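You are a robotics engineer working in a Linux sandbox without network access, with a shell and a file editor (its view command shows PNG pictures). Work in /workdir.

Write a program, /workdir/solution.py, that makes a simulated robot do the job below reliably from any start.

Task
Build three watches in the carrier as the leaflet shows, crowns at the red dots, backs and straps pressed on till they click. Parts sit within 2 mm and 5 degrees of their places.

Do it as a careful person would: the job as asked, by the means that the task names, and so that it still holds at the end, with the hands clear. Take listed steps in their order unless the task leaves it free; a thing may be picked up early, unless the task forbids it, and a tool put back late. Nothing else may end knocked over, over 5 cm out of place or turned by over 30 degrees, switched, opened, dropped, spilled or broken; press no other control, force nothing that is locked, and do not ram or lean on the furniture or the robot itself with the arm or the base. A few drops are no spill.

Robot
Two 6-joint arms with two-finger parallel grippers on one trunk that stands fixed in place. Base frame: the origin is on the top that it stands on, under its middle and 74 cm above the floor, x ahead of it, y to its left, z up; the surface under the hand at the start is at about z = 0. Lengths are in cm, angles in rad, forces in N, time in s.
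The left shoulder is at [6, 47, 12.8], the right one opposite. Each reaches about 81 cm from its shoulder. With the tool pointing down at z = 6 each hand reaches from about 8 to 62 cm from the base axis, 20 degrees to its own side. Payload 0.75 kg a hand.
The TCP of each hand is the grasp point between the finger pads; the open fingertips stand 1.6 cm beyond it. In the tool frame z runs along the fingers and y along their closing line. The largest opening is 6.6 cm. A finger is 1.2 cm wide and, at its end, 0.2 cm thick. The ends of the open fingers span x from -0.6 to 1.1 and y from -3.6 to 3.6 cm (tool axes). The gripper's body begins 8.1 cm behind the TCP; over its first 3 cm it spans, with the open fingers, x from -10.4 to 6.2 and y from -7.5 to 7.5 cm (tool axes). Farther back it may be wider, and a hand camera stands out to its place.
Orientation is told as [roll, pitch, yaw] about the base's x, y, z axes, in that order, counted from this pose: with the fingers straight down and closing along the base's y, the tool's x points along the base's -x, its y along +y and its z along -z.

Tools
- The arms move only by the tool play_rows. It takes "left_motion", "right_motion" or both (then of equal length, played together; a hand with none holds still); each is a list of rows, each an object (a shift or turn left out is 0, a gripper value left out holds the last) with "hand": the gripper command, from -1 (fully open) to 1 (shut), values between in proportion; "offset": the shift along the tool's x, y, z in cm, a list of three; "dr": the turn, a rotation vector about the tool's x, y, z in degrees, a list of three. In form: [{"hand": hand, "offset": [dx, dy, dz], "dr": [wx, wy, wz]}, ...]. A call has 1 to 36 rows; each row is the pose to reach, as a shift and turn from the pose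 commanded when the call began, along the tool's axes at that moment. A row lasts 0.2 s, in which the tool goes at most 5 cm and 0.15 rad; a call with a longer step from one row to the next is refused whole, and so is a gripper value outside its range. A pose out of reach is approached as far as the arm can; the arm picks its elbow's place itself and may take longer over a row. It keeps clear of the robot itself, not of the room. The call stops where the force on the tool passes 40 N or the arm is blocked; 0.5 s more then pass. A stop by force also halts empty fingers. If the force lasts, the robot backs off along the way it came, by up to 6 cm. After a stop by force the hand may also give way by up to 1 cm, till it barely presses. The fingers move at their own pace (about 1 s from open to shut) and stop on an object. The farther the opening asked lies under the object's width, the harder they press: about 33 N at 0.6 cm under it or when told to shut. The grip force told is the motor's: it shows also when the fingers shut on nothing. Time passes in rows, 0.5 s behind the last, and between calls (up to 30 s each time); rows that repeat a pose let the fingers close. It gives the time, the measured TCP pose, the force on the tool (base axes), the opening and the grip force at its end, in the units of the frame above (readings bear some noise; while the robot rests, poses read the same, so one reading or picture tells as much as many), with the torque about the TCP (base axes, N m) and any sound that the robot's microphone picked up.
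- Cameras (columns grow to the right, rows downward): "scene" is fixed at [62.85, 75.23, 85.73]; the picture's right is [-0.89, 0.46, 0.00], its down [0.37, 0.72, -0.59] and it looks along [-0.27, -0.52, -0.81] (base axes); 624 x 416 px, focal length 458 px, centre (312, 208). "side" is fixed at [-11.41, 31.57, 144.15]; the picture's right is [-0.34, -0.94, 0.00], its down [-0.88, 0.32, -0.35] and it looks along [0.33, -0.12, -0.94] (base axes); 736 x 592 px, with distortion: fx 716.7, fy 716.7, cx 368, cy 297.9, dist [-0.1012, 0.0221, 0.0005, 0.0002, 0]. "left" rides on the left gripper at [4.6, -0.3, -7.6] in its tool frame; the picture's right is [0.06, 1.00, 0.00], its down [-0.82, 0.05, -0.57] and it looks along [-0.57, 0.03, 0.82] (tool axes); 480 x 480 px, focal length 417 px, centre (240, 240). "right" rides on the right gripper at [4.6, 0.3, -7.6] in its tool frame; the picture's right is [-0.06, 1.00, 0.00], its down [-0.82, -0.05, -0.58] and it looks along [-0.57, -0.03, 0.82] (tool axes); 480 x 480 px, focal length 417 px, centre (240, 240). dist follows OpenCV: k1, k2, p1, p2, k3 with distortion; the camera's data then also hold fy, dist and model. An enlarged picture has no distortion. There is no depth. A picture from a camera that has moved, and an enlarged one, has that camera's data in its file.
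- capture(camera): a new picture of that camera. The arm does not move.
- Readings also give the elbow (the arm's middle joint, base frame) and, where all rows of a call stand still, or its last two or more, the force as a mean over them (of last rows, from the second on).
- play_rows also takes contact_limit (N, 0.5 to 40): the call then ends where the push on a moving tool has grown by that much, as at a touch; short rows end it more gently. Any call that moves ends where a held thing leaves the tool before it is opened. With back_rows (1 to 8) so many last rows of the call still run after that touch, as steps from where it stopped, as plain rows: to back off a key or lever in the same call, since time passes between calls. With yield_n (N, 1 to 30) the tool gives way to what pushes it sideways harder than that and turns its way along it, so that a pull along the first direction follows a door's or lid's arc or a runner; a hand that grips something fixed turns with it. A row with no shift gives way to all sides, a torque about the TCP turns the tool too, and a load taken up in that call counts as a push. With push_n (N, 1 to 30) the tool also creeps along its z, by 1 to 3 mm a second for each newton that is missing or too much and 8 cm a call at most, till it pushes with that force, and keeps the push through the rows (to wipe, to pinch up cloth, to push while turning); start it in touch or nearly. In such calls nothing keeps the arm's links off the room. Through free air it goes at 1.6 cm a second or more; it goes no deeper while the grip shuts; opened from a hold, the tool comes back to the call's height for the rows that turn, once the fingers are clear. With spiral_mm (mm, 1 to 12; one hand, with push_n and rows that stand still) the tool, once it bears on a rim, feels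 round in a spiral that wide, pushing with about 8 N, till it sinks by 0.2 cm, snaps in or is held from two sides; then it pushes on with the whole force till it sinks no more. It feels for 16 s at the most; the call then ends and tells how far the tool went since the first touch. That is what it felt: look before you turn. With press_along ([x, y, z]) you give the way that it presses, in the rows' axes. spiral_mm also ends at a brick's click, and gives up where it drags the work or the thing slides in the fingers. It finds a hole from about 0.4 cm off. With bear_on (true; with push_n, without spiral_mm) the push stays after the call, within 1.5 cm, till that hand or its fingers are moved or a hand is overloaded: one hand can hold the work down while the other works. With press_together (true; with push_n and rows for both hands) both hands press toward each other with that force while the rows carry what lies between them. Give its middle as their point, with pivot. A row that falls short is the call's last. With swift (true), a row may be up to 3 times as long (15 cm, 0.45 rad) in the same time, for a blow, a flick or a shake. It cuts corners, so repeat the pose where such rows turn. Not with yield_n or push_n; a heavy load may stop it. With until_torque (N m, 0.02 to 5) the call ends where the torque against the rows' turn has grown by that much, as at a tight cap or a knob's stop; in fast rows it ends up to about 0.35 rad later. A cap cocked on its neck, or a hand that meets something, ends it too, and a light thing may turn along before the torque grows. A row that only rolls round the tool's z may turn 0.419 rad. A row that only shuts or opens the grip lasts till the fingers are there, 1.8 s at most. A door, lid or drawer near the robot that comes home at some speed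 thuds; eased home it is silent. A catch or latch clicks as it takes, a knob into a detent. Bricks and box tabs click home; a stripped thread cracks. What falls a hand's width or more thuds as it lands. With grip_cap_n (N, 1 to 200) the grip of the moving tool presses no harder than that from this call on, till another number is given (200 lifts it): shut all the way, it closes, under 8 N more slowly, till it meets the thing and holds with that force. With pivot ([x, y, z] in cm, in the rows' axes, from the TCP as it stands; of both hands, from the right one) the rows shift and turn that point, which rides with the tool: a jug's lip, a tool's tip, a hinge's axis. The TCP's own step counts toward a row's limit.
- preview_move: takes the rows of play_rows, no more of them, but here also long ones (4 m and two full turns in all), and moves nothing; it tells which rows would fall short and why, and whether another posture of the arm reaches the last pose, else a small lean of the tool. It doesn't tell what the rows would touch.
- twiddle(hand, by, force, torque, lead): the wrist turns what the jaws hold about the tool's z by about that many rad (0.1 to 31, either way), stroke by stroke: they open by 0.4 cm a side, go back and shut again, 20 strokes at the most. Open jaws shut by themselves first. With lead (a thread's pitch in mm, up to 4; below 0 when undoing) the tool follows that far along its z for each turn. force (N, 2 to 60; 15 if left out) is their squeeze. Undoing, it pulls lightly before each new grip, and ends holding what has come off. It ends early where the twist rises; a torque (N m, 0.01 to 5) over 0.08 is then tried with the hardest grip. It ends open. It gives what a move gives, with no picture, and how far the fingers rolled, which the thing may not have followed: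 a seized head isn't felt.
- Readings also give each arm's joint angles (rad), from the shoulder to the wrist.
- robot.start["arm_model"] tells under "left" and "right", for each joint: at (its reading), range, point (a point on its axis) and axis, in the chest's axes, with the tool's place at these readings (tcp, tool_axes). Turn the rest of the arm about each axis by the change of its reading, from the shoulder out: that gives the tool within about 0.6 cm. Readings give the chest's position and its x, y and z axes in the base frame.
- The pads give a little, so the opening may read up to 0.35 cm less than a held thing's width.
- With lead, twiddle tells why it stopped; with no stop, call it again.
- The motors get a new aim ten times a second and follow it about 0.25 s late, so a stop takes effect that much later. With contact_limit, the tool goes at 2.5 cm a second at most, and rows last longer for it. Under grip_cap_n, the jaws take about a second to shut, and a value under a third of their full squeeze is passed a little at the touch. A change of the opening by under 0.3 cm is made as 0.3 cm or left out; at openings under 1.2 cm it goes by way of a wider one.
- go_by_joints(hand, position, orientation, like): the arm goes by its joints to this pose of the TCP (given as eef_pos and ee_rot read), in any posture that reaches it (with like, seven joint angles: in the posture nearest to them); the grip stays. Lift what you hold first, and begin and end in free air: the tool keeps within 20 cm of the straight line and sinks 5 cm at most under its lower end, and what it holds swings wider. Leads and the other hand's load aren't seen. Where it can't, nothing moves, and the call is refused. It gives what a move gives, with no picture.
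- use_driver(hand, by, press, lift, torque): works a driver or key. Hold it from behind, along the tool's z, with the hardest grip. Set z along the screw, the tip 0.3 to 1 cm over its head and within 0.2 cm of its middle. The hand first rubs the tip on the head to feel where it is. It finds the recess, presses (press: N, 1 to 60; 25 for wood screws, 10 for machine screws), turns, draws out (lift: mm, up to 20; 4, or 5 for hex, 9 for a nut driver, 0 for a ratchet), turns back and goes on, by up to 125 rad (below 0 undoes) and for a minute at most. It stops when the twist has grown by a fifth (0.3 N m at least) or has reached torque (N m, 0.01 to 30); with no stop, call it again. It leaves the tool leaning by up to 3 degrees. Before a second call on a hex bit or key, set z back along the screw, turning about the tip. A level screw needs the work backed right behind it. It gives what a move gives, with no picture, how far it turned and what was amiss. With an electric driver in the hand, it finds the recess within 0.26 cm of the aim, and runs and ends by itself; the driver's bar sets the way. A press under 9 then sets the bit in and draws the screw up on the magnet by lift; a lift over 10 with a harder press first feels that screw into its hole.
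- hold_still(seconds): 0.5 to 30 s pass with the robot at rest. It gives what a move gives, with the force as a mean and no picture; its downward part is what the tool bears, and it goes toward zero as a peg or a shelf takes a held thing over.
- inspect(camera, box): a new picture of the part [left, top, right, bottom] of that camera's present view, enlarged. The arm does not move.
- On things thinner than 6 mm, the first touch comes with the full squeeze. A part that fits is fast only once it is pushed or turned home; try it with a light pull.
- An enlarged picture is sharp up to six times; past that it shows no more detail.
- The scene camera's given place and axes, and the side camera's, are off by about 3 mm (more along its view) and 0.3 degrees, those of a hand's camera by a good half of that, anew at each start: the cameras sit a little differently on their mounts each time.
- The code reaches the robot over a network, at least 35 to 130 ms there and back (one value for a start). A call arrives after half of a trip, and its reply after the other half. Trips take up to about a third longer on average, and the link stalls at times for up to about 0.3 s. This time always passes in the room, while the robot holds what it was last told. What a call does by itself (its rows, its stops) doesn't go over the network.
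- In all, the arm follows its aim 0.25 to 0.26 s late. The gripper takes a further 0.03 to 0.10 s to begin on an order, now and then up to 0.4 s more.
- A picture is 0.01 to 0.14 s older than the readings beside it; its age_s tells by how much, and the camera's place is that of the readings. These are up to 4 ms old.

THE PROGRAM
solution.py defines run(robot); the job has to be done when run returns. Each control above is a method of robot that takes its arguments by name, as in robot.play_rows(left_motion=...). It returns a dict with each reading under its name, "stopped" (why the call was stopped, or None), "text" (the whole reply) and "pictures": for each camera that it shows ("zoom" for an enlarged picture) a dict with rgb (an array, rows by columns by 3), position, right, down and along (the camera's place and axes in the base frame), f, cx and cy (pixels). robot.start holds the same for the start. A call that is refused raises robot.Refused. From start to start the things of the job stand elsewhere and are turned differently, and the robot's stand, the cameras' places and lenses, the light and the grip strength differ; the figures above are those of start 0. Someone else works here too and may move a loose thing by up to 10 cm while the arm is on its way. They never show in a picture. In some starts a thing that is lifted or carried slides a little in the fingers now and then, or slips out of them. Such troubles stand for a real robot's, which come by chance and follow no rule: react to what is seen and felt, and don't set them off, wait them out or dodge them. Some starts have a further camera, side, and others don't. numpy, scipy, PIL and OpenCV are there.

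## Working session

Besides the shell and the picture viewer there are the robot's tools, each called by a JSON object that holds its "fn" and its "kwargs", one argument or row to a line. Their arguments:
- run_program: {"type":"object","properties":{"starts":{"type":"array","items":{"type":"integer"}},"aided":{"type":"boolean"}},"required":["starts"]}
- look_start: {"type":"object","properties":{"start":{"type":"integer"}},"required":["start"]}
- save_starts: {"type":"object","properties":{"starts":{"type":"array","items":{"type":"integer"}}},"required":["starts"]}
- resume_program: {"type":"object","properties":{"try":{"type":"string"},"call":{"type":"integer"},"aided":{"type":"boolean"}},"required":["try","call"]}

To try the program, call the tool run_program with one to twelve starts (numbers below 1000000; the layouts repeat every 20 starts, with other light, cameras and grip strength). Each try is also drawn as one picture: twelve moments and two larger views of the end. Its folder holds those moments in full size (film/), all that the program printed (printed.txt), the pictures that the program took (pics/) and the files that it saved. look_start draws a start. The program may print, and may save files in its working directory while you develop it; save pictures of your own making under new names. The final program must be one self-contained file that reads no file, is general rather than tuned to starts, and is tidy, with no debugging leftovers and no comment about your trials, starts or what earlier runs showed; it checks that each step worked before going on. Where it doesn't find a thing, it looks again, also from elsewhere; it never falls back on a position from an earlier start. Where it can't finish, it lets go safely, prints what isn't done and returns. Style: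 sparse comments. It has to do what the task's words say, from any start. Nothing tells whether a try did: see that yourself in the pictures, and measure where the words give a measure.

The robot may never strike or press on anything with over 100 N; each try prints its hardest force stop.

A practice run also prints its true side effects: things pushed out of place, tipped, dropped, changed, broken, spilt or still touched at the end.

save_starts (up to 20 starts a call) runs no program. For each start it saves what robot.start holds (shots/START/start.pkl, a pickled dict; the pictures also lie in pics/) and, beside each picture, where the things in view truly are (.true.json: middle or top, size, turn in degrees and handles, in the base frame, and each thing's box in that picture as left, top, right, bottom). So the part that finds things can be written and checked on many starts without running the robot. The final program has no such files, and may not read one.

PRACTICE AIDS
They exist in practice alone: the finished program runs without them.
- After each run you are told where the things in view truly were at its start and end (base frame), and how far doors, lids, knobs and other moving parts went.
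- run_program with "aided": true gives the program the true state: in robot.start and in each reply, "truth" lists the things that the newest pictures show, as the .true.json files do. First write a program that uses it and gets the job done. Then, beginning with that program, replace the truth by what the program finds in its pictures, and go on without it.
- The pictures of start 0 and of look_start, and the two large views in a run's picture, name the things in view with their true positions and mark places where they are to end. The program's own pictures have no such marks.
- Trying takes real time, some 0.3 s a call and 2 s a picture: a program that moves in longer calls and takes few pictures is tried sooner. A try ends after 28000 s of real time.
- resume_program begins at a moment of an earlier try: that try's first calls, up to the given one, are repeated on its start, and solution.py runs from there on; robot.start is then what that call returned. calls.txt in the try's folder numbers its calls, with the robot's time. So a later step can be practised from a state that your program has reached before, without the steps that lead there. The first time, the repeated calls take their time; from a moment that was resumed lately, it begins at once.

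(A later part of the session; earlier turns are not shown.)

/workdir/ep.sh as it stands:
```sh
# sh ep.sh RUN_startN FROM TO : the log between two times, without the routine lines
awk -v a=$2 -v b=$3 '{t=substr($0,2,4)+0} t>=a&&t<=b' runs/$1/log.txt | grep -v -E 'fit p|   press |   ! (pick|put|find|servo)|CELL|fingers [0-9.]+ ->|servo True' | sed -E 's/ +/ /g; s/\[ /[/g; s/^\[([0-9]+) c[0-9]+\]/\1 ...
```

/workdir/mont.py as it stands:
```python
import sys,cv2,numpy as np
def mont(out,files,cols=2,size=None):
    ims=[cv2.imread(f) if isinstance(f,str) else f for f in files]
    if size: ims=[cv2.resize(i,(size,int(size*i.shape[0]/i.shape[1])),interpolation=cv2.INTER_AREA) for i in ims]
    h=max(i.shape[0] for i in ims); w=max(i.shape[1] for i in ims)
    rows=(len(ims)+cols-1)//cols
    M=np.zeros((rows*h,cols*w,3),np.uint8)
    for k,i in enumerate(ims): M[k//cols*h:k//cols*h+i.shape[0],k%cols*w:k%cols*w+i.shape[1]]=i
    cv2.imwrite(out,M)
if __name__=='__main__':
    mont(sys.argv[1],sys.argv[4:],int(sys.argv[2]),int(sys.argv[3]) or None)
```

```bash
cd /workdir; cat src/e_arm.py; cat final.py body_main.py
```

```text
OPEN = 6.6
STIFFNESS = np.array([215, 215, 215, 27, 27, 27.0])


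class Trouble(Exception):
    """A step did not work."""


def lifted(T, height):
    return pose((0, 0, height)) @ T


def upright(x, y, z, yaw=0.0):
    return flat(x, y, z, yaw) @ pose(R=DOWN)


def leaning(hand, degrees):
    return hand @ pose(R=turn([0, -np.radians(degrees), 0]))


def heading_of(hand):
    return np.arctan2(-hand[0, 1], hand[1, 1])


class Arm:
    """One arm. Its hand pose is that of the point between the fingertips, levelled by what its camera has seen."""

    def __init__(self, robot, side, sounds):
        self.robot, self.side, self.sounds = robot, side, sounds
        self.sign = 1 if side == 'left' else -1
        self.chain = Chain(robot.start, side)
        self.levels, self.carriers, self.mounts = [], [], []
        self.trim = np.zeros((2, 6))
        self.sent = self.held = self.grasp = self.width = None
        self.parked = False
        self.take(robot.start)
        self.socket = inv(Picture(robot.start['pictures'][side]).told) @ self.read
        self.mount = self.socket @ TIP

    def listen(self, reply):
        heard = ' '.join(re.findall('heard:.*', reply.get('text', '')))
        self.sounds.update(re.findall('snap|pop', heard.replace('click', 'snap')))
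        return reply

    def take(self, reply):
        self.reply = self.listen(reply)
        self.opening, self.squeeze = reply[self.side + '_opening'], reply[self.side + '_grip_force']
        self.note(read_pose(reply, self.side), np.array(reply[self.side + '_joint angles'])[JOINTS])
        return reply

    def note(self, read, joints):
        q = self.chain.solve(read, joints)
        self.read, self.q = read, joints if q is None else q

    # The readings are off by a tilt that changes slowly from place to place.

    def level(self, at):
        if not self.levels:
            return np.eye(3)
        known = np.array(self.levels)
        weight = 1 / (((known[:, :2] - at[:2]) ** 2).sum(1) + 1) ** 2
        return turn([*(weight @ known[:, 2:] / weight.sum()), 0])

    def learn(self, pic, M):
        """Level the hand by a thing that lies flat, at M in the picture; gives the thing's pose."""
        tip = self.read @ TIP
        up = (tip @ inv(self.mount) @ M)[:3, 2]
        self.levels = [k for k in self.levels if norm(k[:2] - tip[:2, 3]) > 5]
        self.levels.append(np.r_[tip[:2, 3], np.arcsin([up[1], -up[0]])])
        pic.eye = self.hand @ inv(self.mount)
        T = pic.eye @ M
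        return flat(*T[:3, 3], yaw_of(T))

    @property
    def hand(self):
        tip = self.read @ TIP
        return pose(tip[:3, 3], self.level(tip[:3, 3]) @ tip[:3, :3])

    def reading_for(self, hand):
        return pose(hand[:3, 3], self.level(hand[:3, 3]).T @ hand[:3, :3]) @ inv(TIP)

    def carrier(self, near=None):
        """The carrier's pose as this arm saw it from the nearest place, and rather lately than before."""
        at = (self.hand if near is None else near)[:3, 3]
        return min(self.carriers, key=lambda k: norm(k[0] - at) - 3 * (k is self.carriers[-1]))[1]

    def note_carrier(self, T):
        at = self.hand[:3, 3]
        self.carriers = [k for k in self.carriers if norm(k[0] - at) > 5] + [(at, T)]

    def span(self, T):
        return norm((T[:3, 3] - self.chain.shoulder)[:2])

    def joints_for(self, hand):
        """The joint angles for a hand pose, with the wrist rolled the least from where it is; None if there are none."""
        goal = self.reading_for(hand)
        out = goal[:3, 3] - self.chain.shoulder
        base = -self.sign * np.arctan2(out[1], out[0])
        bend = np.interp(self.span(goal), [15, 35, 50, 58], [0, 1, 2, 3])
        seed = [base, 0.4 * bend - 0.4, 2.5 - 0.6 * bend, 0, 1.0 + 0.2 * bend,
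                wrap(base + self.sign * yaw_of(goal @ pose(R=DOWN)))]
        q = self.chain.solve(goal, seed)
        if q is None:
            return None
        q[5] = wrap(q[5])
        return q if (q > self.chain.limits[:, 0] + 0.03).all() and (q < self.chain.limits[:, 1] - 0.03).all() else None

    def friction(self, q):
        """How far each joint's aim must lead it to slide it down and to slide it up."""
        r = self.span(self.chain.forward(q)[0])
        down = [-2.5, np.interp(r, [20, 33, 45, 57], [-19, -33, -41, -51]), -14, -2, -4, -3]
        up = [3, np.interp(r, [20, 33, 45, 57], [3, -2, -5, -8]), 2, 3, 3, 3]
        return np.array([down, up]) * 1e-3 + self.trim

    def anchor(self):
        """Make the commanded pose a known one; the hand is in free air."""
        goal = lifted(self.read, 1.0)
        self.take(self.robot.go_by_joints(
            hand=self.side, position=goal[:3, 3].tolist(), like=list(self.reply[self.side + '_joint angles']),
            orientation=Rotation.from_matrix(goal[:3, :3] @ DOWN).as_euler('xyz').tolist()))
        self.sent = goal

    def play(self, aims, opening=None, **options):
        """Play rows through the joint aims."""
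        rows, last = [], self.sent
        for T in (self.chain.forward(q)[0] for q in aims):
            step = apart(last, T)
            count = int(max(norm(step[:3]) / 4.8, norm(step[3:]) / 0.145)) + 1
            for k in range(1, count + 1):
                rows.append(pose(last[:3, 3] + step[:3] * k / count, turn(step[3:] * k / count) @ last[:3, :3]))
            last = T
        for k in range(0, len(rows), 36):
            motion = [step_of(inv(self.sent) @ T) for T in rows[k:k + 36]]
            self.sent = rows[k:k + 36][-1]
            self.send(motion, opening, **options)
            if self.reply['stopped']:
                self.sent = None
                break
        return self.reply

    def send(self, steps, opening=None, **options):
        rows = [{'offset': [float(v) for v in s[:3]], 'dr': np.degrees(s[3:]).tolist()} for s in steps]
        if opening is not None:
            rows[0]['hand'] = float(np.clip(1 - opening / 3.3, -1, 1))
        return self.take(self.robot.play_rows(**{self.side + '_motion': rows}, **options))

    def fingers(self, opening, **options):
        self.send([np.zeros(6)] * 2, opening, **options)

    def follow(self, path, opening=None):
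        """Run through the joint angles of path, with the aims led against sag and friction."""
        path = np.vstack([self.q, path])
        lead = np.clip(np.diff(path, axis=0) / 3e-4, -1, 1)
        bands = np.array([self.friction(q) for q in path[1:]])
        aims = path[1:] + bands.mean(1) + lead * (bands[:, 1] - bands[:, 0]) / 2
        self.play([aims[0] - path[1] + path[0], *aims, aims[-1], path[-1] + bands[-1].mean(0)], opening)
        if self.sent is None:
            raise Trouble('the %s arm was stopped: %s' % (self.side, self.reply['stopped']))
        return lead[-1]

    def travel(self, goal, floor, opening=None):
        """Go up, across and down to the hand pose goal; floor gives the least height over a place."""
        end = self.joints_for(goal)
        if end is None:
            raise Trouble('the %s arm cannot reach %s' % (self.side, np.round(goal[:3, 3])))
        if self.sent is None:
            self.anchor()
        self.parked = False
        here, there = self.read[:3, 3], self.reading_for(goal)[:3, 3]
        start, shift = self.hand[:3, 3], goal[:3, 3] - self.hand[:3, 3]

        def lack(s):
            return max(0, floor(start[:2] + s * shift[:2]) - start[2] - s * shift[2])

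        up, down = lack(0), lack(1)
        count = int(max(norm(there - here) / 3.0, abs(end[5] - self.q[5]) / 0.1)) + 3
        across = (1 - np.cos(np.linspace(0, np.pi, count + 1)[1:])) / 4 + np.linspace(0, 0.5, count + 1)[1:]
        plan = [(0, up * s) for s in np.linspace(0, 1, int(np.ceil(up / 2.5)) + 1)[1:]]
        plan += [(s, lack(s)) for s in across]
        plan += [(1, down * s) for s in np.linspace(1, 0, int(np.ceil(down / 2)) + 1)[1:]]
        path, keep = [], min(self.span(self.read), self.span(goal), 22)
        for s, rise in plan:
            q = self.q + s * (end - self.q)
            T = pose(here + s * (there - here) + [0, 0, rise], self.chain.forward(q)[0][:3, :3])
            out = (T[:3, 3] - self.chain.shoulder) * [1, 1, 0]
            T[:3, 3] += unit(out) * max(0, keep - norm(out))
            found = self.chain.solve(T, q)
            path.append(np.clip(q if found is None else found, *(self.chain.limits + [0.02, -0.02]).T))
        self.follow(path, opening)
        if norm(self.hand[:3, 3] - goal[:3, 3]) > 2.5:
            self.sent = None
            raise Trouble('the %s arm fell short' % self.side)

    def step(self, goal, learn=True):
        """One straight move to the hand pose goal. The elbow, which is coarse, is spared where a slight lean will do."""
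        target = self.reading_for(goal)
        T, J = self.chain.forward(self.q)
        miss = apart(self.read @ TIP, target @ TIP)
        J[:3] += np.cross(J[3:].T, T[:3, :3] @ TIP[:3, 3]).T
        use, weight = [0, 1, 4, 5], np.array([1, 1, 1, 0.3, 0.3, 4])
        change = np.zeros(6)
        change[use] = np.linalg.lstsq(J[:, use] * weight[:, None], miss * weight, rcond=None)[0]
        if norm(miss[:3]) > 0.6 or norm((J @ change - miss)[3:]) > 0.016:
            q = self.chain.solve(target, self.q)
            if q is None:
                raise Trouble('the %s arm cannot reach' % self.side)
            change = q - self.q
        change *= np.abs(change) * np.maximum(norm(J[:3], axis=0), 3) > [0.02, 0.04, 0.02, 0.02, 0.02, 0.02]
        count = int(max(norm(miss[:3]) / 1.0, norm(miss[3:]) / 0.06)) + 1
        end = self.q + change
        lead = self.follow([self.q + change * k / count for k in range(1, count + 1)])
        if learn:
            short = np.clip(end - self.q, -0.005, 0.005)
            self.trim += short * np.where(np.outer([-1, 1], lead) > 0, 0.25, 0.06 * (lead != 0))
            self.trim = np.clip(self.trim, -0.008, 0.008)

    def settle(self, goal, across=0.15, height=0.2, tries=3, learn=True):
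        for k in range(tries + 1):
            miss = apart(self.hand, goal)
            if norm(miss[:2]) < across and abs(miss[2]) < height and norm(miss[3:]) < 0.02:
                return True
            if k < tries:
                self.step(goal, learn)
        return False

    def press(self, point, forces, sway=0.0):
        """Press straight down at a point of the hand, with each force in turn until it clicks.
        With sway, the wrist adds to the first force a sideways push that goes round."""
        T, J = self.chain.forward(self.q)
        J = J[:3] + np.cross(J[3:].T, T[:3, :3] @ apply(TIP, point)).T
        give = 0.01 * self.level(self.hand[:3, 3]) @ J / STIFFNESS
        band = self.friction(self.q)
        rest = self.q + band.mean(0)
        slide = rest + [0, np.ptp(band[:, 1]) / 2, 0, 0, 0, 0]
        angles = np.arange(16 if sway else 0) * np.pi / 4
        circle = sway * np.c_[np.cos(angles), np.sin(angles)] @ give[:2] * [1, 0, 0, 1, 1, 0]
        last = 0
        for force in forces:
            ramp = [slide - give[2] * f for f in (*np.arange(last, force, 3), force)]
            self.play([*ramp, *(() if last else ramp[-1] + circle), ramp[-1], ramp[-1]])
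            last = force
            if self.sounds['snap'] or self.sent is None or self.reply[self.side + '_contact_force'][2] > 36:
                break
        if self.sent is not None:
            self.play([rest - give[2] * last * s for s in (0.75, 0.5, 0.25, 0, 0)])

    def look(self):
        pic = Picture(self.listen(self.robot.capture(camera=self.side))['pictures'][self.side])
        self.note(pic.told @ self.socket, self.q)
        if len(self.mounts) < 3 and self.opening > 6.4:
            told = self.socket @ TIP
            found = max((fit(pic, finger_shape(OPEN), told @ pose((0, 0, z)), [0.3] * 3 + [0.003] * 3, slide=25,
                             reach=16, fingers=True) for z in (-0.3, 0.3)), key=lambda f: f.count)
            if found.share > 0.75:
                self.mounts.append(step_of(inv(told) @ found.M))
                self.mount = told @ step_pose(np.median(self.mounts, 0))
        pic.eye = self.hand @ inv(self.mount)
        pic.blocked = [(finger_shape(self.opening, 8), self.mount)]
        return pic

    def enlarge(self, pic, at, size):
        """An enlarged picture, size cm wide, round the point at of pic's camera."""
        half = int(np.clip(size / 2 * pic.f / at[2], 42, 200))
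        u, v = np.clip(np.round(pic.project(at)), half, pic.size - half).astype(int).tolist()
        reply = self.listen(self.robot.inspect(camera=self.side, box=[u - half, v - half, u + half, v + half]))
        zoom = Picture(reply['pictures']['zoom'])
        zoom.eye, zoom.blocked = pic.eye, pic.blocked
        return zoom


def run(robot):
    job = Job(robot)
    try:
        job.build()
    finally:
        job.finish()
VERBOSE=True; SHOTS=60; TRUTH=True
def print(*a): say('   P', *a); sys.stdout.write(' '.join(map(str, a))[:110] + '\n')
def body(job):
    try: job.build()
    finally: job.finish()
def run(robot): _main(robot, body)
```

```bash
cd /workdir; cat src/c_search.py; cat ye.py ys.py
```

```text
# ---------------------------------------------------------------- finding things in a picture

GRAIN = 4.0
SLANT = np.radians(33)
SIGNS = {'nest': ('gold', 'round'), 'case': ('flex', 'screen'), 'board': ('pcb', 'black'), 'cell': ('tape', 'foil'),
         'back': ('green', 'lens')}


def tints_of(kind):
    return (None,) if kind.startswith(('board', 'cell')) else TINTS


@lru_cache(None)
def bounds(kind):
    corners = shape_of(kind, tints_of(kind)[-1]).corners()
    return np.array([corners.min(0), corners.max(0)])


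@lru_cache(None)
def pattern(kind, yaw):
    """The materials that a map of the ground shows round a thing's middle; -1 where it is not."""
    half = int(norm(np.ptp(bounds(kind), axis=0)) / 2 * GRAIN) + 4
    k = np.arange(-2 * half - 0.5, 2 * half + 1) / (2 * GRAIN)
    grid = np.stack(np.meshgrid(k, k, [0.0], indexing='ij'), -1).reshape(-1, 3)
    along = np.array([np.sin(SLANT), 0, -np.cos(SLANT)])
    pic = Picture({'rgb': np.zeros((1, 1, 3)), 'f': 1e3, 'cx': 0, 'cy': 0, 'position': -100 * along,
                   'right': [0, 1, 0], 'down': np.cross(along, [0, 1, 0]), 'along': along})
    M = inv(pic.told) @ flat(yaw=yaw) @ pose(-bounds(kind).mean(0))
    uv = pic.project(apply(inv(pic.told), grid))
    _, material, _, owner = cast(pic, [(shape_of(kind, tints_of(kind)[-1]), M)], uv, 'mat')
    return np.where(owner < 0, -1, material).reshape(len(k), len(k))


def ground_map(pic, z):
    """The picture laid flat at height z, with the hidden parts filled in smoothly, and the map's pose."""
    height = pic.eye[2, 3] - z
    corner = flat(*pic.eye[:2, 3], z, np.arctan2(pic.eye[1, 2], pic.eye[0, 2])) @ pose((-1, -0.95 * height, 0))
    grid = np.stack(np.meshgrid(np.arange(0, 1.75 * height, 1 / GRAIN), np.arange(0, 1.9 * height, 1 / GRAIN), [0.0],
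                                indexing='ij'), -1)[:, :, 0]
    uv = pic.project(apply(inv(pic.eye) @ corner, grid))
    seen = pic.inside(uv) & (cast(pic, pic.blocked, uv.reshape(-1, 2), 'mat')[3] < 0).reshape(uv.shape[:2])
    seen = cv2.erode(seen.astype(np.float32), np.ones((3, 3)))[..., None]
    image = pic.sample(uv, round(float(np.clip(0.3 * pic.f / (1.3 * height * GRAIN), 0.7, 2.5)), 1)) * seen
    fill = cv2.GaussianBlur(image, (0, 0), 6) / (cv2.GaussianBlur(seen, (0, 0), 6)[..., None] + 1e-4)
    return image + fill * (1 - seen), seen[..., 0], corner


def candidates(pic, kind, ground, z, heading, most=7):
    """The tints and poses at which the colours of a thing standing at height z correlate best with the picture."""
    image, seen, corner = ground_map(pic, z + bounds(kind)[:, 2].mean())
    planes = [np.ascontiguousarray(image[..., c]) - 128 for c in range(3)]
    square = sum(p * p for p in planes)
    count = 60 if np.ptp(bounds(kind)[:, 1]) > 8 else 30
    yaws = [yaw for yaw in np.arange(count) * 2 * np.pi / count
            if heading is None or abs(wrap(yaw + yaw_of(corner) - heading)) < 0.9]
    scores = []
    for yaw in yaws:
        material = pattern(kind, yaw)
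        size = (len(material) // 2,) * 2
        weight = cv2.dilate((material >= 0).astype(np.float32), disc_kernel(4))
        weight = cv2.resize(weight, size, interpolation=cv2.INTER_AREA)
        weight /= weight.sum()
        variance = cv2.filter2D(square, -1, weight) - sum(cv2.filter2D(p, -1, weight) ** 2 for p in planes)
        spread = np.sqrt(np.maximum(variance, 0) + 60) / (cv2.filter2D(seen, -1, weight) ** 2 + 1e-3)
        for tint in tints_of(kind):
            colours = np.vstack([COLOURS, PAINT[ground]]).astype(np.float32)
            colours[MATERIALS.index('pink')] = PAINT[tint or 'pink']
            wanted = cv2.resize(colours[material], size, interpolation=cv2.INTER_AREA)
            wanted -= (wanted * weight[..., None]).sum((0, 1))
            wanted *= weight[..., None] / np.sqrt((wanted ** 2 * weight[..., None]).sum())
            scores.append(sum(cv2.filter2D(p, -1, wanted[..., c]) for c, p in enumerate(planes)) / spread)
    scores = np.array(scores)
    best = scores.max(0)
    peaks = np.argwhere((best == cv2.dilate(best, disc_kernel(6))) & (best > 0.3))
    for i, j in sorted(peaks, key=lambda at: -best[at[0], at[1]])[:most]:
        yaw, tint = divmod(scores[:, i, j].argmax(), len(tints_of(kind)))
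        yield tints_of(kind)[tint], corner @ flat(i / GRAIN, j / GRAIN, 0, yaws[yaw])


def disc_kernel(r):
    return cv2.getStructuringElement(cv2.MORPH_ELLIPSE, (2 * r + 1, 2 * r + 1))


class Likeness:
    """Compares the picture with scene[0]: the part of it in view, the median colour on each material and round it,
    and how much of the picture's variance these colours explain."""

    def __init__(self, pic, scene):
        shape, M = scene[0]
        Y = apply(M, shape.corners())
        box, margin = pic.project(Y), 0.6 * pic.f / max(Y[:, 2].mean(), 5)
        low, high = np.clip([box.min(0) - margin, box.max(0) + margin], -pic.size, 2 * pic.size)
        pitch = max(0.7, np.sqrt(np.prod(high - low) / 6000))
        uv = np.stack(np.meshgrid(*(np.arange(a, b + pitch, pitch) for a, b in zip(low, high))), -1)
        _, material, _, owner = cast(pic, scene[:1], uv.reshape(-1, 2), 'mat')
        material, own = material.reshape(uv.shape[:2]), owner.reshape(uv.shape[:2]) == 0
        clear = (cast(pic, scene, uv.reshape(-1, 2), 'mat')[3] <= 0).reshape(own.shape) & pic.inside(uv)
        near = (cv2.dilate(own.astype(np.uint8), disc_kernel(int(margin / pitch) + 1)) > 0) & clear
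        self.shown = (own & clear).sum() / max(own.sum(), 1)
        rgb = pic.sample(uv)
        parts = {name: near & own & (material == k) for k, name in enumerate(MATERIALS)}
        parts['round'] = near & ~own
        self.colours = {name: np.median(rgb[at], 0) for name, at in parts.items() if at.sum() > 3}
        self.rosy = {name: np.percentile(rgb[parts[name]] @ [0.5, -1, 0.5], 90) for name in self.colours}
        self.match = 0.0
        if len(self.colours) > 1:
            drawn = rgb.copy()
            for name, colour in self.colours.items():
                drawn[parts[name]] = colour
            drawn = cv2.GaussianBlur(drawn, (0, 0), 1.0 / pitch)
            self.match = 1 - ((drawn - rgb)[near] ** 2).sum() / (rgb[near].var(0).sum() * near.sum() + 1)

    def tint(self, name):
        if name not in self.colours or 'round' not in self.colours:
            return None
        if self.rosy[name] > 9:
            return 'pink'
        return 'white' if self.colours[name].sum() > 1.15 * self.colours['round'].sum() else 'black'

    def signed(self, kind):
        """Whether the thing's telltale colour is there."""
        a, b = SIGNS[kind]
        if a not in self.colours or b not in self.colours:
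            return False
        seen, wanted = self.colours[a] - self.colours[b], np.subtract(PAINT[a], PAINT.get(b, 0))
        seen, wanted = seen - seen.mean(), unit(wanted - wanted.mean())
        return seen @ wanted > max(14, 0.8 * norm(seen))


def strap_shows(pic, kind, M):
    """Whether a strap at M has the row of holes, or else the plain band and the three bars of the buckle."""
    def light(xs, ys):
        return pic.sample(pic.project(apply(M, np.stack(np.meshgrid(xs, ys, [0.55], indexing='ij'), -1)[:, :, 0]))).mean(-1)

    left, middle, right = light([-0.6, 0, 0.6], np.arange(5.4, 10.6, 0.1) if kind == 'holed' else np.arange(-5.5, -0.8, 0.1))
    holes = np.percentile(np.abs(middle - (left + right) / 2), 90)
    if kind == 'holed':
        return holes > 20
    bars = [np.ptp(light(x + np.linspace(-0.3, 0.3, 13), np.linspace(-8.7, -8.1, 5)), axis=0) for x in (-1.2, 0, 1.2)]
    return holes < 7 and np.percentile(bars, 25) > 12


def detect(pic, kind, ground, z, heading=None):
    """The things of a kind that the picture shows, each as (tint, pose, clarity); heading is about their yaw."""
    found = []
    middle = pose(bounds(kind).mean(0))

    def attempt(tint, at):
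        f = fit(pic, shape_of(kind, tint), inv(pic.eye) @ at @ inv(middle), [1, 1, 1, 0.05, 0.05, 0.15],
                pic.blocked, ground, slide=0.9 * pic.f / norm((at - pic.eye)[:3, 3]), reach=5.5)
        return f, Likeness(pic, [(shape_of(kind, tint), f.M)] + pic.blocked)

    for tint, at in candidates(pic, kind, ground, z, heading):
        if any(norm((T @ middle - at)[:2, 3]) < 2 for _, T, _ in found):
            continue
        for yaw in {'case': (0, np.pi), 'back': (0, 0.5, -0.5, 1, -1)}.get(kind, (0,)):
            f, like = attempt(tint, at @ flat(yaw=yaw))
            if tint and like.tint(tint) not in (tint, None):
                tint = like.tint(tint)
                f, like = attempt(tint, pic.eye @ f.M @ middle)
            T = pic.eye @ f.M
            ok = (like.shown > 0.6 and like.match > 0.22 and f.share > (0.5 if kind in ('board', 'case') else 0.73)
                  and abs(T[2, 3] - z) < 5 and T[2, 2] > 0.95 and like.tint(tint) == tint
                  and (like.signed(kind) if kind in SIGNS else strap_shows(pic, kind, f.M)))
            if DEBUG: DEBUG(kind, tint, ok, f, like, pic)
            if ok:
                found.append((tint, T, like.shown * f.share))
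            if ok or like.match < 0.22:
                break
    return sorted(found, key=lambda sighting: -sighting[2])
DEBUG=None
from dev import *
import dev
from multiprocessing import Pool
cv2.setNumThreads(1)
def one(a):
    e,kind=a; p=repic(e['pic']); rec=[]
    def dbg(kind,tint,acc,f,like,pic):
        T=pic.eye@f.M@pose(bounds(kind).mean(0))
        ex=dict(ro=like.rosy.get(tint,0))
        if kind in STRAPS and hasattr(f,'marks'):
            Ed=shape_of(kind,tint).lines()[f.marks.edge]; d=np.abs(unit(Ed[:,1]-Ed[:,0])); X=f.marks.X
            hole=(np.abs(X[:,0])<0.25)&(X[:,1]>5)&(X[:,1]<10.8); tr=(d[:,0]>0.5)&~hole
            ex=dict(tr=f.good[tr].mean() if tr.any() else 0,hole=f.good[hole].mean() if hole.any() else -1,nh=hole.sum())
            at = np.stack(np.meshgrid([-1.2, 0, 1.2], np.linspace(-8.7, -8.1, 5), np.linspace(-0.3, 0.3, 13), indexing='ij'), -1)
            X = np.stack([at[..., 0] + at[..., 2], at[..., 1], np.full(at.shape[:3], 0.48)], -1).reshape(15, 13, 3)
            ex['bars']=np.percentile(np.ptp(pic.sample(pic.project(apply(f.M, X))).mean(-1), axis=1), 25)
            X=np.stack(np.meshgrid([-.7,-.45,.45,.7],np.linspace(*((.3,10.8) if kind=='holed' else (-6.2,-.3)),30),[.6]),-1).reshape(-1,3)
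            ex['rosy']=np.percentile(pic.sample(pic.project(apply(f.M,X)))@[.5,-1,.5],[70,85,92])
        rec.append(dict(**ex,dist=norm(f.M[:3,3]),tint=tint,acc=acc,T=T,M=f.M,share=f.share,count=f.count,match=like.match,shown=like.shown,seen=like.tint(tint),note=getattr(dbg,'note',''))); dbg.note=''
    dev.DEBUG=dbg
    detect(p,kind,KINDS[kind].ground,KINDS[kind].z,heading=None if kind=='case' else -np.pi/2)
    return rec
def visible(e,t):
    p=repic(e['pic']); M=inv(p.eye)@flat(*t['xy'],KINDS[t['kind']].z+bounds(t['kind'])[:,2].mean(),rad(t['yaw']))@pose(-bounds(t['kind']).mean(0))
    if not p.inside(p.project(apply(M,bounds(t['kind']).mean(0))),-30): return 0
    return Likeness(p,[(shape_of(t['kind'],t['tint']),M)]+p.blocked).shown
if __name__=='__main__':
    E=pickle.load(open('laid.pkl','rb')); t0=time.time()
    for kind in sys.argv[1].split(','):
        todo=[e for e in E if e['pic']['side']==KINDS[kind].side and any(t['kind']==kind and visible(e,t)>0.5 for t in e['things'])]
        with Pool(2) as p: R=p.map(one,[(e,kind) for e in todo],1)
        pickle.dump({(e['run'],e['n']):r for e,r in zip(todo,R)},open('ye_%s.pkl'%kind,'wb')); print(kind,len(todo),time.time()-t0)
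from dev import *
from ye import visible
E=pickle.load(open('laid.pkl','rb')); kind=sys.argv[1]; R=pickle.load(open('ye_%s.pkl'%kind,'rb')); st=Counter(); bad=[]
for e in E:
    if (e['run'],e['n']) not in R: continue
    rs=R[e['run'],e['n']]; used=set()
    def same(r,t): return norm(r['T'][:2,3]-t['xy'])<(4.5 if kind=='case' else 3.0) and abs(wrap(yaw_of(r['T'])-rad(t['yaw'])))<.25 and r['tint']==t['tint']
    ts=[t for t in e['things'] if t['kind']==kind]
    for t in ts:
        own=[r for r in rs if same(r,t)]
        if any(r['acc'] for r in own): st['hit']+=1
        elif (max(r['shown'] for r in own)>0.85 if own else visible(e,t)>0.97): st['miss']+=1; bad.append(('miss',e,max(own,key=lambda r:r['share'],default=None),t))
    for r in rs:
        if r['acc'] and not any(same(r,t) for t in ts) and (kind=='case' or r['T'][0,3]<50 and abs(r['T'][1,3])>13.5 or abs(r['T'][1,3]-min((t['xy'][1] for t in ts),key=abs,default=99))<2): st['false']+=1; bad.append(('false',e,r,None))
print(st); ims=[]
for k,(v,e,r,t) in enumerate(bad):
    if len(sys.argv)>2: print(k,v,e['run'][:3],e['run'][9:],e['n'],(t or r)['tint'],r and 's%.2f n%d m%.2f v%.2f %s %s z%.1f'%(r['share'],r['count'],r['match'],r['shown'],r['seen'],r['note'],r['T'][2,3]))
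    if len(sys.argv)>3 and k in eval('['+sys.argv[3]+']'):
        p=repic(e['pic']); S=3; im=cv2.resize((255*(p.rgb[...,::-1]/255)**0.8).astype(np.uint8),None,fx=S,fy=S,interpolation=cv2.INTER_CUBIC)
        Y=apply(r['M'],bounds(kind).mean(0)) if r else apply(inv(p.eye),[*t['xy'],1.3]); c=p.project(Y)
        if r:
            m=Marks(p,[(shape_of(kind,r['tint']),r['M'])]+p.blocked,'tray')
            for uv in p.project(apply(r['M'],m.X)): cv2.circle(im,tuple(np.int32(((uv+.5)*S-.5)*8)),10,(0,255,255),-1,cv2.LINE_AA,3)
        q=int(S*norm(np.ptp(bounds(kind),axis=0))*.7*p.f/Y[2])
        im=cv2.resize(cv2.getRectSubPix(im,(2*q,2*q),tuple(map(float,c*S)))[::-1,::-1],(320,320),interpolation=cv2.INTER_AREA); cv2.putText(im,str(k),(5,22),0,.7,(0,255,0) if v=='miss' else (0,0,255),2); ims.append(im)
if ims: mont('v/a.png',ims,6)
```

```bash
cd /workdir; W=150 sh ep.sh 050_start106 1090 1260 | head -70
```

```text
1096 picked buckle strap black left heading 90 lean 6 opening 2.15 9.1 [-0.18 0. 0.03] [0. 0.2 0. ]
1110 seen p272 case [0.13 0.41 0.07] [-0.7 -1.5 -2.6] False
1110 seen p272 buckle [0. -0.52 0.14] [2.8 1.8 2.6] False
1110 put seat
1128 seen p275 case [0.06 0.59 0.04] [1.2 -1.3 -3.8] False
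1128 nudged case black proud inf
1143 seen p278 case [-0.02 0.75 0.02] [1.3 -1.5 -6.3] False
1143 nudged case black proud inf
1160 picked case black left heading -0 lean 0 opening 4.54 8.3 [-0.02 -0. -0.08] [-0. 0.1 -0. ]
1171 servo False p286 [0.2 -0.11 0.36] [-0.1 -0.4 0. ] r 49
1184 servo False p292 [0.18 -0.14 0.36] [-0.2 -0.2 -0.3] r 49
1199 servo False p297 [0.12 -0.07 0.42] [-0.2 -0.2 0.3] r 49
1207 servo False p301 [0.16 -0.16 0.4 ] [0.1 -0.3 0.2] r 49
1207 P the case black did not go down into its place
1227 seen p305 case [11.69 -9.04 -0.35] [-0.8 0.7 -0. ] away
1227 put [4. -8.6]
1240 picked case black left heading -0 lean 6 opening 4.54 8.9 [-0.01 0. 0.03] [0. 0.4 -0. ]
```

```bash
cd /workdir; python ov.py 050_start106 269 270 271 272 275 278 286 305 2>&1 | tail -3; cat ov.py | head -30
```

```text
import sys,glob,cv2,pickle
from mont import mont
ims=[]; run=None
for a in sys.argv[1:]:
    if '_' in a: d=glob.glob(f'runs/{a}*')[0]; continue
    im=cv2.imread(f'{d}/o{int(a):03d}.jpg')
    if im is None:
        f=open(d+'/stream.pkl','rb')
        while 1:
            e=pickle.load(f)
            if 'png' in e and e['n']==int(a): break
        im=cv2.imdecode(e['png'],1)[::-1,::-1,::-1].copy()
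    cv2.putText(im,d.split('start')[-1]+'/'+a,(5,20),0,.7,(0,255,255),2); ims.append(im)
mont('v/a.png',ims,min(len(ims),3 if len(ims) not in(4,7,8) else 4))
```

View /workdir/v/a.png

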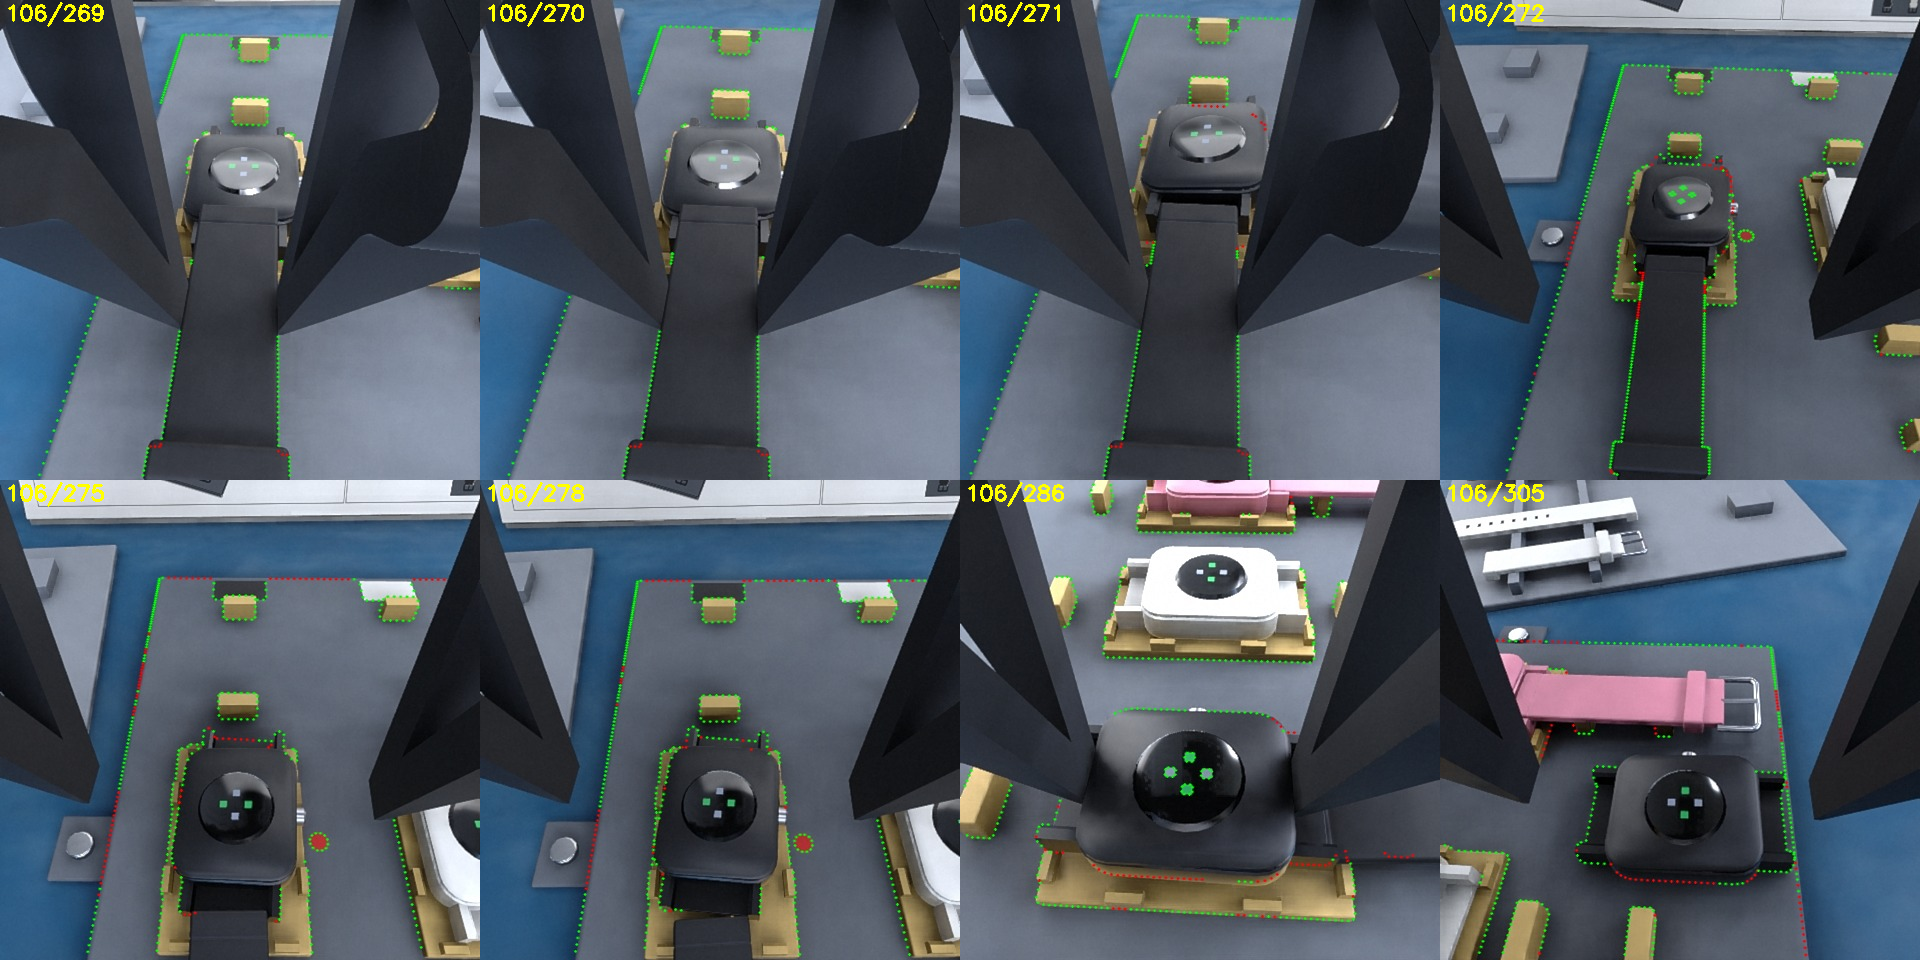

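```bash
cd /workdir; awk '{t=substr($0,2,4)+0} t>=1096&&t<=1111' runs/050_start106/log.txt | cut -c1-190; cat src/c_parts.py
```

```text
[1096 c710]  picked buckle strap of the black watch left heading 90 lean 6 opening 2.15 9.1 [-0.18  0.    0.03] [0.  0.2 0. ]
[1099 c712]     fit p269 carrier share 0.98 n 122 err 0.40 moved [0.12 0.05 0.17] [ 0.1 -0.3  0.1]
[1099 c712]     fit p269 buckle share 0.90 n 60 err 0.11 moved [-0.01  0.   -0.03] [ 0.3 -0.   0.2]
[1099 c712]     fit p269 carrier share 1.00 n 126 err 0.39 moved [-0.   -0.    0.01] [-0. -0. -0.]
[1104 c716]     fit p270 buckle share 0.90 n 62 err 0.10 moved [-0. -0.  0.] [ 0. -0.  0.]
[1104 c716]     fit p270 carrier share 1.00 n 129 err 0.34 moved [ 0.01  0.01 -0.03] [-0.1  0.   0. ]
[1104 c716]   servo True p270 [-0.07 -0.    0.02] [0.2 0.1 0.3] r 45
[1106 c718]     fit p271 buckle share 0.90 n 69 err 0.22 moved [-0.01  0.02  0.01] [ 0.3 -0.   0.2]
[1106 c718]     fit p271 carrier share 0.92 n 114 err 0.33 moved [-0.01 -0.02 -0.02] [ 0.1 -0.  -0. ]
[1106 c718]   servo True p271 [-0.04 -0.05  0.  ] [-0.  -0.3  0.4] r 45
[1107 c719]    fingers 2.95 -> 2.94 0.1 [29.42  8.23  2.22  0.38]
[1110 c722]     fit p272 carrier share 0.91 n 277 err 0.63 moved [0.01 0.04 0.03] [0. 0. 0.]
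[1110 c722]     fit p272 watch share 0.30 n 14 err 0.71 moved [ 0.04 -0.   -0.  ] [-0.   0.  -0.1]
[1110 c722]     fit p272 watch share 0.79 n 38 err 0.55 moved [0.17 0.46 0.07] [-0.7 -1.5 -2.1]
[1110 c722]  seen p272 case [0.13 0.41 0.07] [-0.7 -1.5 -2.6] False
[1110 c722]     fit p272 buckle share 0.86 n 120 err 0.38 moved [0.01 0.07 0.13] [1.7 0.3 0.1]
[1110 c722]  seen p272 buckle [ 0.   -0.52  0.14] [2.8 1.8 2.6] False
[1110 c722]  put seat


# ---------------------------------------------------------------- the things (own axes: x to the crown, z up)

TINTS = ('black', 'white', 'pink')
LANES = (-8.0, 0.0, 8.0)
CORNERS = ((1, 1), (1, -1), (-1, 1), (-1, -1))
PLATE = -0.37
FAR_EDGE = 14.8


def nest_shape(tint, x=0.0, s=None):
    s = (s or Shape()).prism(rect(x - 2.297, x + 2.297, -3.555, 3.555), PLATE, 0, 'gold')
    s.label(rect(x - 1.39, x + 1.39, -1.196, 1.196), 0, tint).label(disc(x + 2.9, 0, 0.326), PLATE, 'dot')
    for y in (5.536, -4.925, -8.015):
        s.prism(rect(x - 0.794, x + 0.794, y - 0.3, y + 0.3), PLATE, 0.645, 'gold')
    for k in CORNERS:
        s.prism(rect(2.08, 2.305, 1.095, 1.905) * k + [x, 0], 0, 0.375, 'gold')
        s.prism(rect(1.195, 1.905, 3.28, 3.507) * k + [x, 0], 0, 0.375, 'gold')
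    return s


def carrier_shape(tints):
    s = Shape().prism(rect(-12.46, 12.46, -12.46, FAR_EDGE), PLATE - 0.92, PLATE, 'plate')
    for x, tint in zip(LANES, tints):
        nest_shape(tint, x, s).prism(rect(x - 0.794, x + 0.794, 11.435, 12.035), PLATE, 0.645, 'gold')
        s.label(rect(x - 1.42, x + 1.42, 12.99, 14.64), PLATE, tint)
    return s


def case_shape(tint):
    def wall(inset, z):
        return raised(rounded(1.953 - inset, 2.302 - inset, 0.795 - inset), z)
    s = Shape().ring([wall(0, 0.24), wall(0, 0.99), wall(0.04, 1.05), wall(0.21, 1.05), wall(0.314, 0.94),
                      wall(0.314, 0.24)], tint)
    s.prism(rounded(1.85, 2.2, 0.7), 0.25, 0.295, tint, False)
    s.label(rect(-1.293, 1.293, -1.645, 1.645), 0.295, 'screen').label(rect(-0.3, 0.897, -1.248, -0.35), 0.3, 'flex')
    for k in CORNERS:
        s.prism(rect(1.16, 1.488, 2.15, 3.158) * k, 0.13, 0.94, tint)
    for k in CORNERS[:2]:
        s.prism(rect(-1.17, 1.17, 2.2, 3.105) * k, 0.16, 0.323, tint)
    s.loft([np.c_[np.full(12, x), disc(0, 0.635, 0.3)] for x in (1.93, 2.17)], 'other', False)
    return s.prism(np.array([[-1.7, 1.215], [-0.865, 2.05], [-1.55, 1.9]]), 0.29, 0.745, 'gold')


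def board_shape(_=None):
    def wall(inset, z):
        return raised(rounded(1.3 - inset, 1.5 - inset, 0.25 - inset, 2, (0, -0.35)), z)
    a, b, c, k = 1.588, 1.93, 0.298, 0.797
    outline = [[a, c - b], [a, b - c], [a - c, b], [k - a, b], [-a, b - k], [-a, c - b], [c - a, -b], [a - c, -b]]
    s = Shape().prism(np.array(outline), 0, 0.1, 'pcb')
    s.ring([wall(0, 0.1), wall(0, 0.36), wall(0.045, 0.42), wall(0.1, 0.42), wall(0.2, 0.3), wall(0.2, 0.1)], 'black')
    s.prism(rect(-1.2, 1.2, -1.75, 1.05), 0.1, 0.12, 'black', False)
    for y in -0.9 + 0.39 * np.arange(6):
        s.label(rect(1.372, 1.56, y - 0.12, y + 0.12), 0.1, 'gold')
    plug = rect(-0.595, 1.0, 1.24, 1.795)
    return s.prism(plug, 0.1, 0.315, 'black', False).label(plug, 0.315, 'steel')


def cell_shape(_=None):
    top = rect(-1.045, 1.045, -1.251, 1.251)
    s = Shape().prism(top, 0.03, 0.35, 'mirror', False).label(top, 0.35, 'foil')
    return s.label(rect(-0.966, 0.966, 0.79, 1.184), 0.4, 'tape')


def back_shape(tint):
    s = Shape().prism(rounded(1.9, 2.25, 0.745), 0.256, 0.385, tint)
    s.loft([raised(disc(0, 0, 1.245, 24), 0.385), raised(disc(0, 0, 1.146, 24), 0.6)], 'lens')
    for k in (-0.4, 0.4):
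        s.label(rect(-0.114, 0.114, -0.114, 0.114) + [k, 0], 0.6, 'green')
        s.label(rect(-0.114, 0.114, -0.114, 0.114) + [0, k], 0.6, 'diode')
    return s


def watch_shape(tint):
    return case_shape(tint).join(back_shape(tint), pose((0, 0, 0.78)))


def holed_shape(tint):
    s = Shape().prism(rect(-1.083, 1.083, 0.025, 0.74), 0.07, 0.598, tint)
    s.prism(np.vstack([rounded(1.091, 11.87, 0.9)[:10], [[-1.091, 0.65], [1.091, 0.65]]]), 0.285, 0.6, tint)
    return with_holes(s, tint, 0.6)


def with_holes(s, tint, z):
    for k in range(8):
        s.label(rect(-0.2, 0.2, -0.1, 0.1) + [0, 5.575 + 0.7 * k], z, 'tray' if tint == 'black' else 'black')
    return s


def buckle_shape(tint):
    s = Shape().prism(rect(-1.083, 1.083, -0.74, -0.025), 0.07, 0.598, tint)
    s.prism(rect(-1.091, 1.091, -7.83, -0.65), 0.31, 0.6, tint).prism(rect(-1.27, 1.27, -7.11, -6.46), 0.18, 0.8, tint)
    for x in (-1.25, 0, 1.25):
        s.prism(rect(x - 0.12, x + 0.12, -9.0, -7.5), 0.35, 0.6, 'other', False)
    return s.prism(rect(-1.25, 1.25, -9.15, -8.9), 0.35, 0.6, 'other', False)


def finger_shape(opening, length=5.636):
    """Both fingers, from the point midway between their ends, in the tool's axes."""
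    s = Shape()
    tip = rect(-0.505, 0.505, 0.002, 0.153)
    root = tip + (rect(-2.39, 1.685, 0.506, 2.484) - tip) * length / 5.636
    for k in CORNERS[:2]:
        s.loft([raised((tip + [0, opening / 2]) * k, 0), raised((root + [0, opening / 2]) * k, -length)], 'finger')
    return s


def underside_shape(kind, tint):
    upper = shape_of(kind, tint)
    s = Shape().join(upper, pose((0, 0, upper.corners()[:, 2].max()), DOWN))
    if kind == 'case':
        s.loft([raised(rounded(1.953, 2.302, 0.795), 0.81), raised(rounded(1.75, 2.1, 0.6), 1.05)], tint, False)
        s.label(rounded(1.66, 2.0, 0.5), 1.05, 'glass')
    elif kind == 'cell':
        s.label(rect(-1.045, 1.045, -1.251, 1.251), 0.375, 'white')
    elif kind == 'back':
        s.prism(rounded(1.6, 1.95, 0.48), 0.34, 0.6, tint)
    elif kind == 'holed':
        with_holes(s, tint, 0.318)
    return s


@lru_cache(None)
def shape_of(kind, tint=None):
    if kind.endswith(' under'):
        return underside_shape(kind.split()[0], tint)
    return {'carrier': carrier_shape, 'nest': nest_shape, 'case': case_shape, 'board': board_shape, 'cell': cell_shape,
            'back': back_shape, 'watch': watch_shape, 'buckle': buckle_shape, 'holed': holed_shape}[kind](tint)
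```

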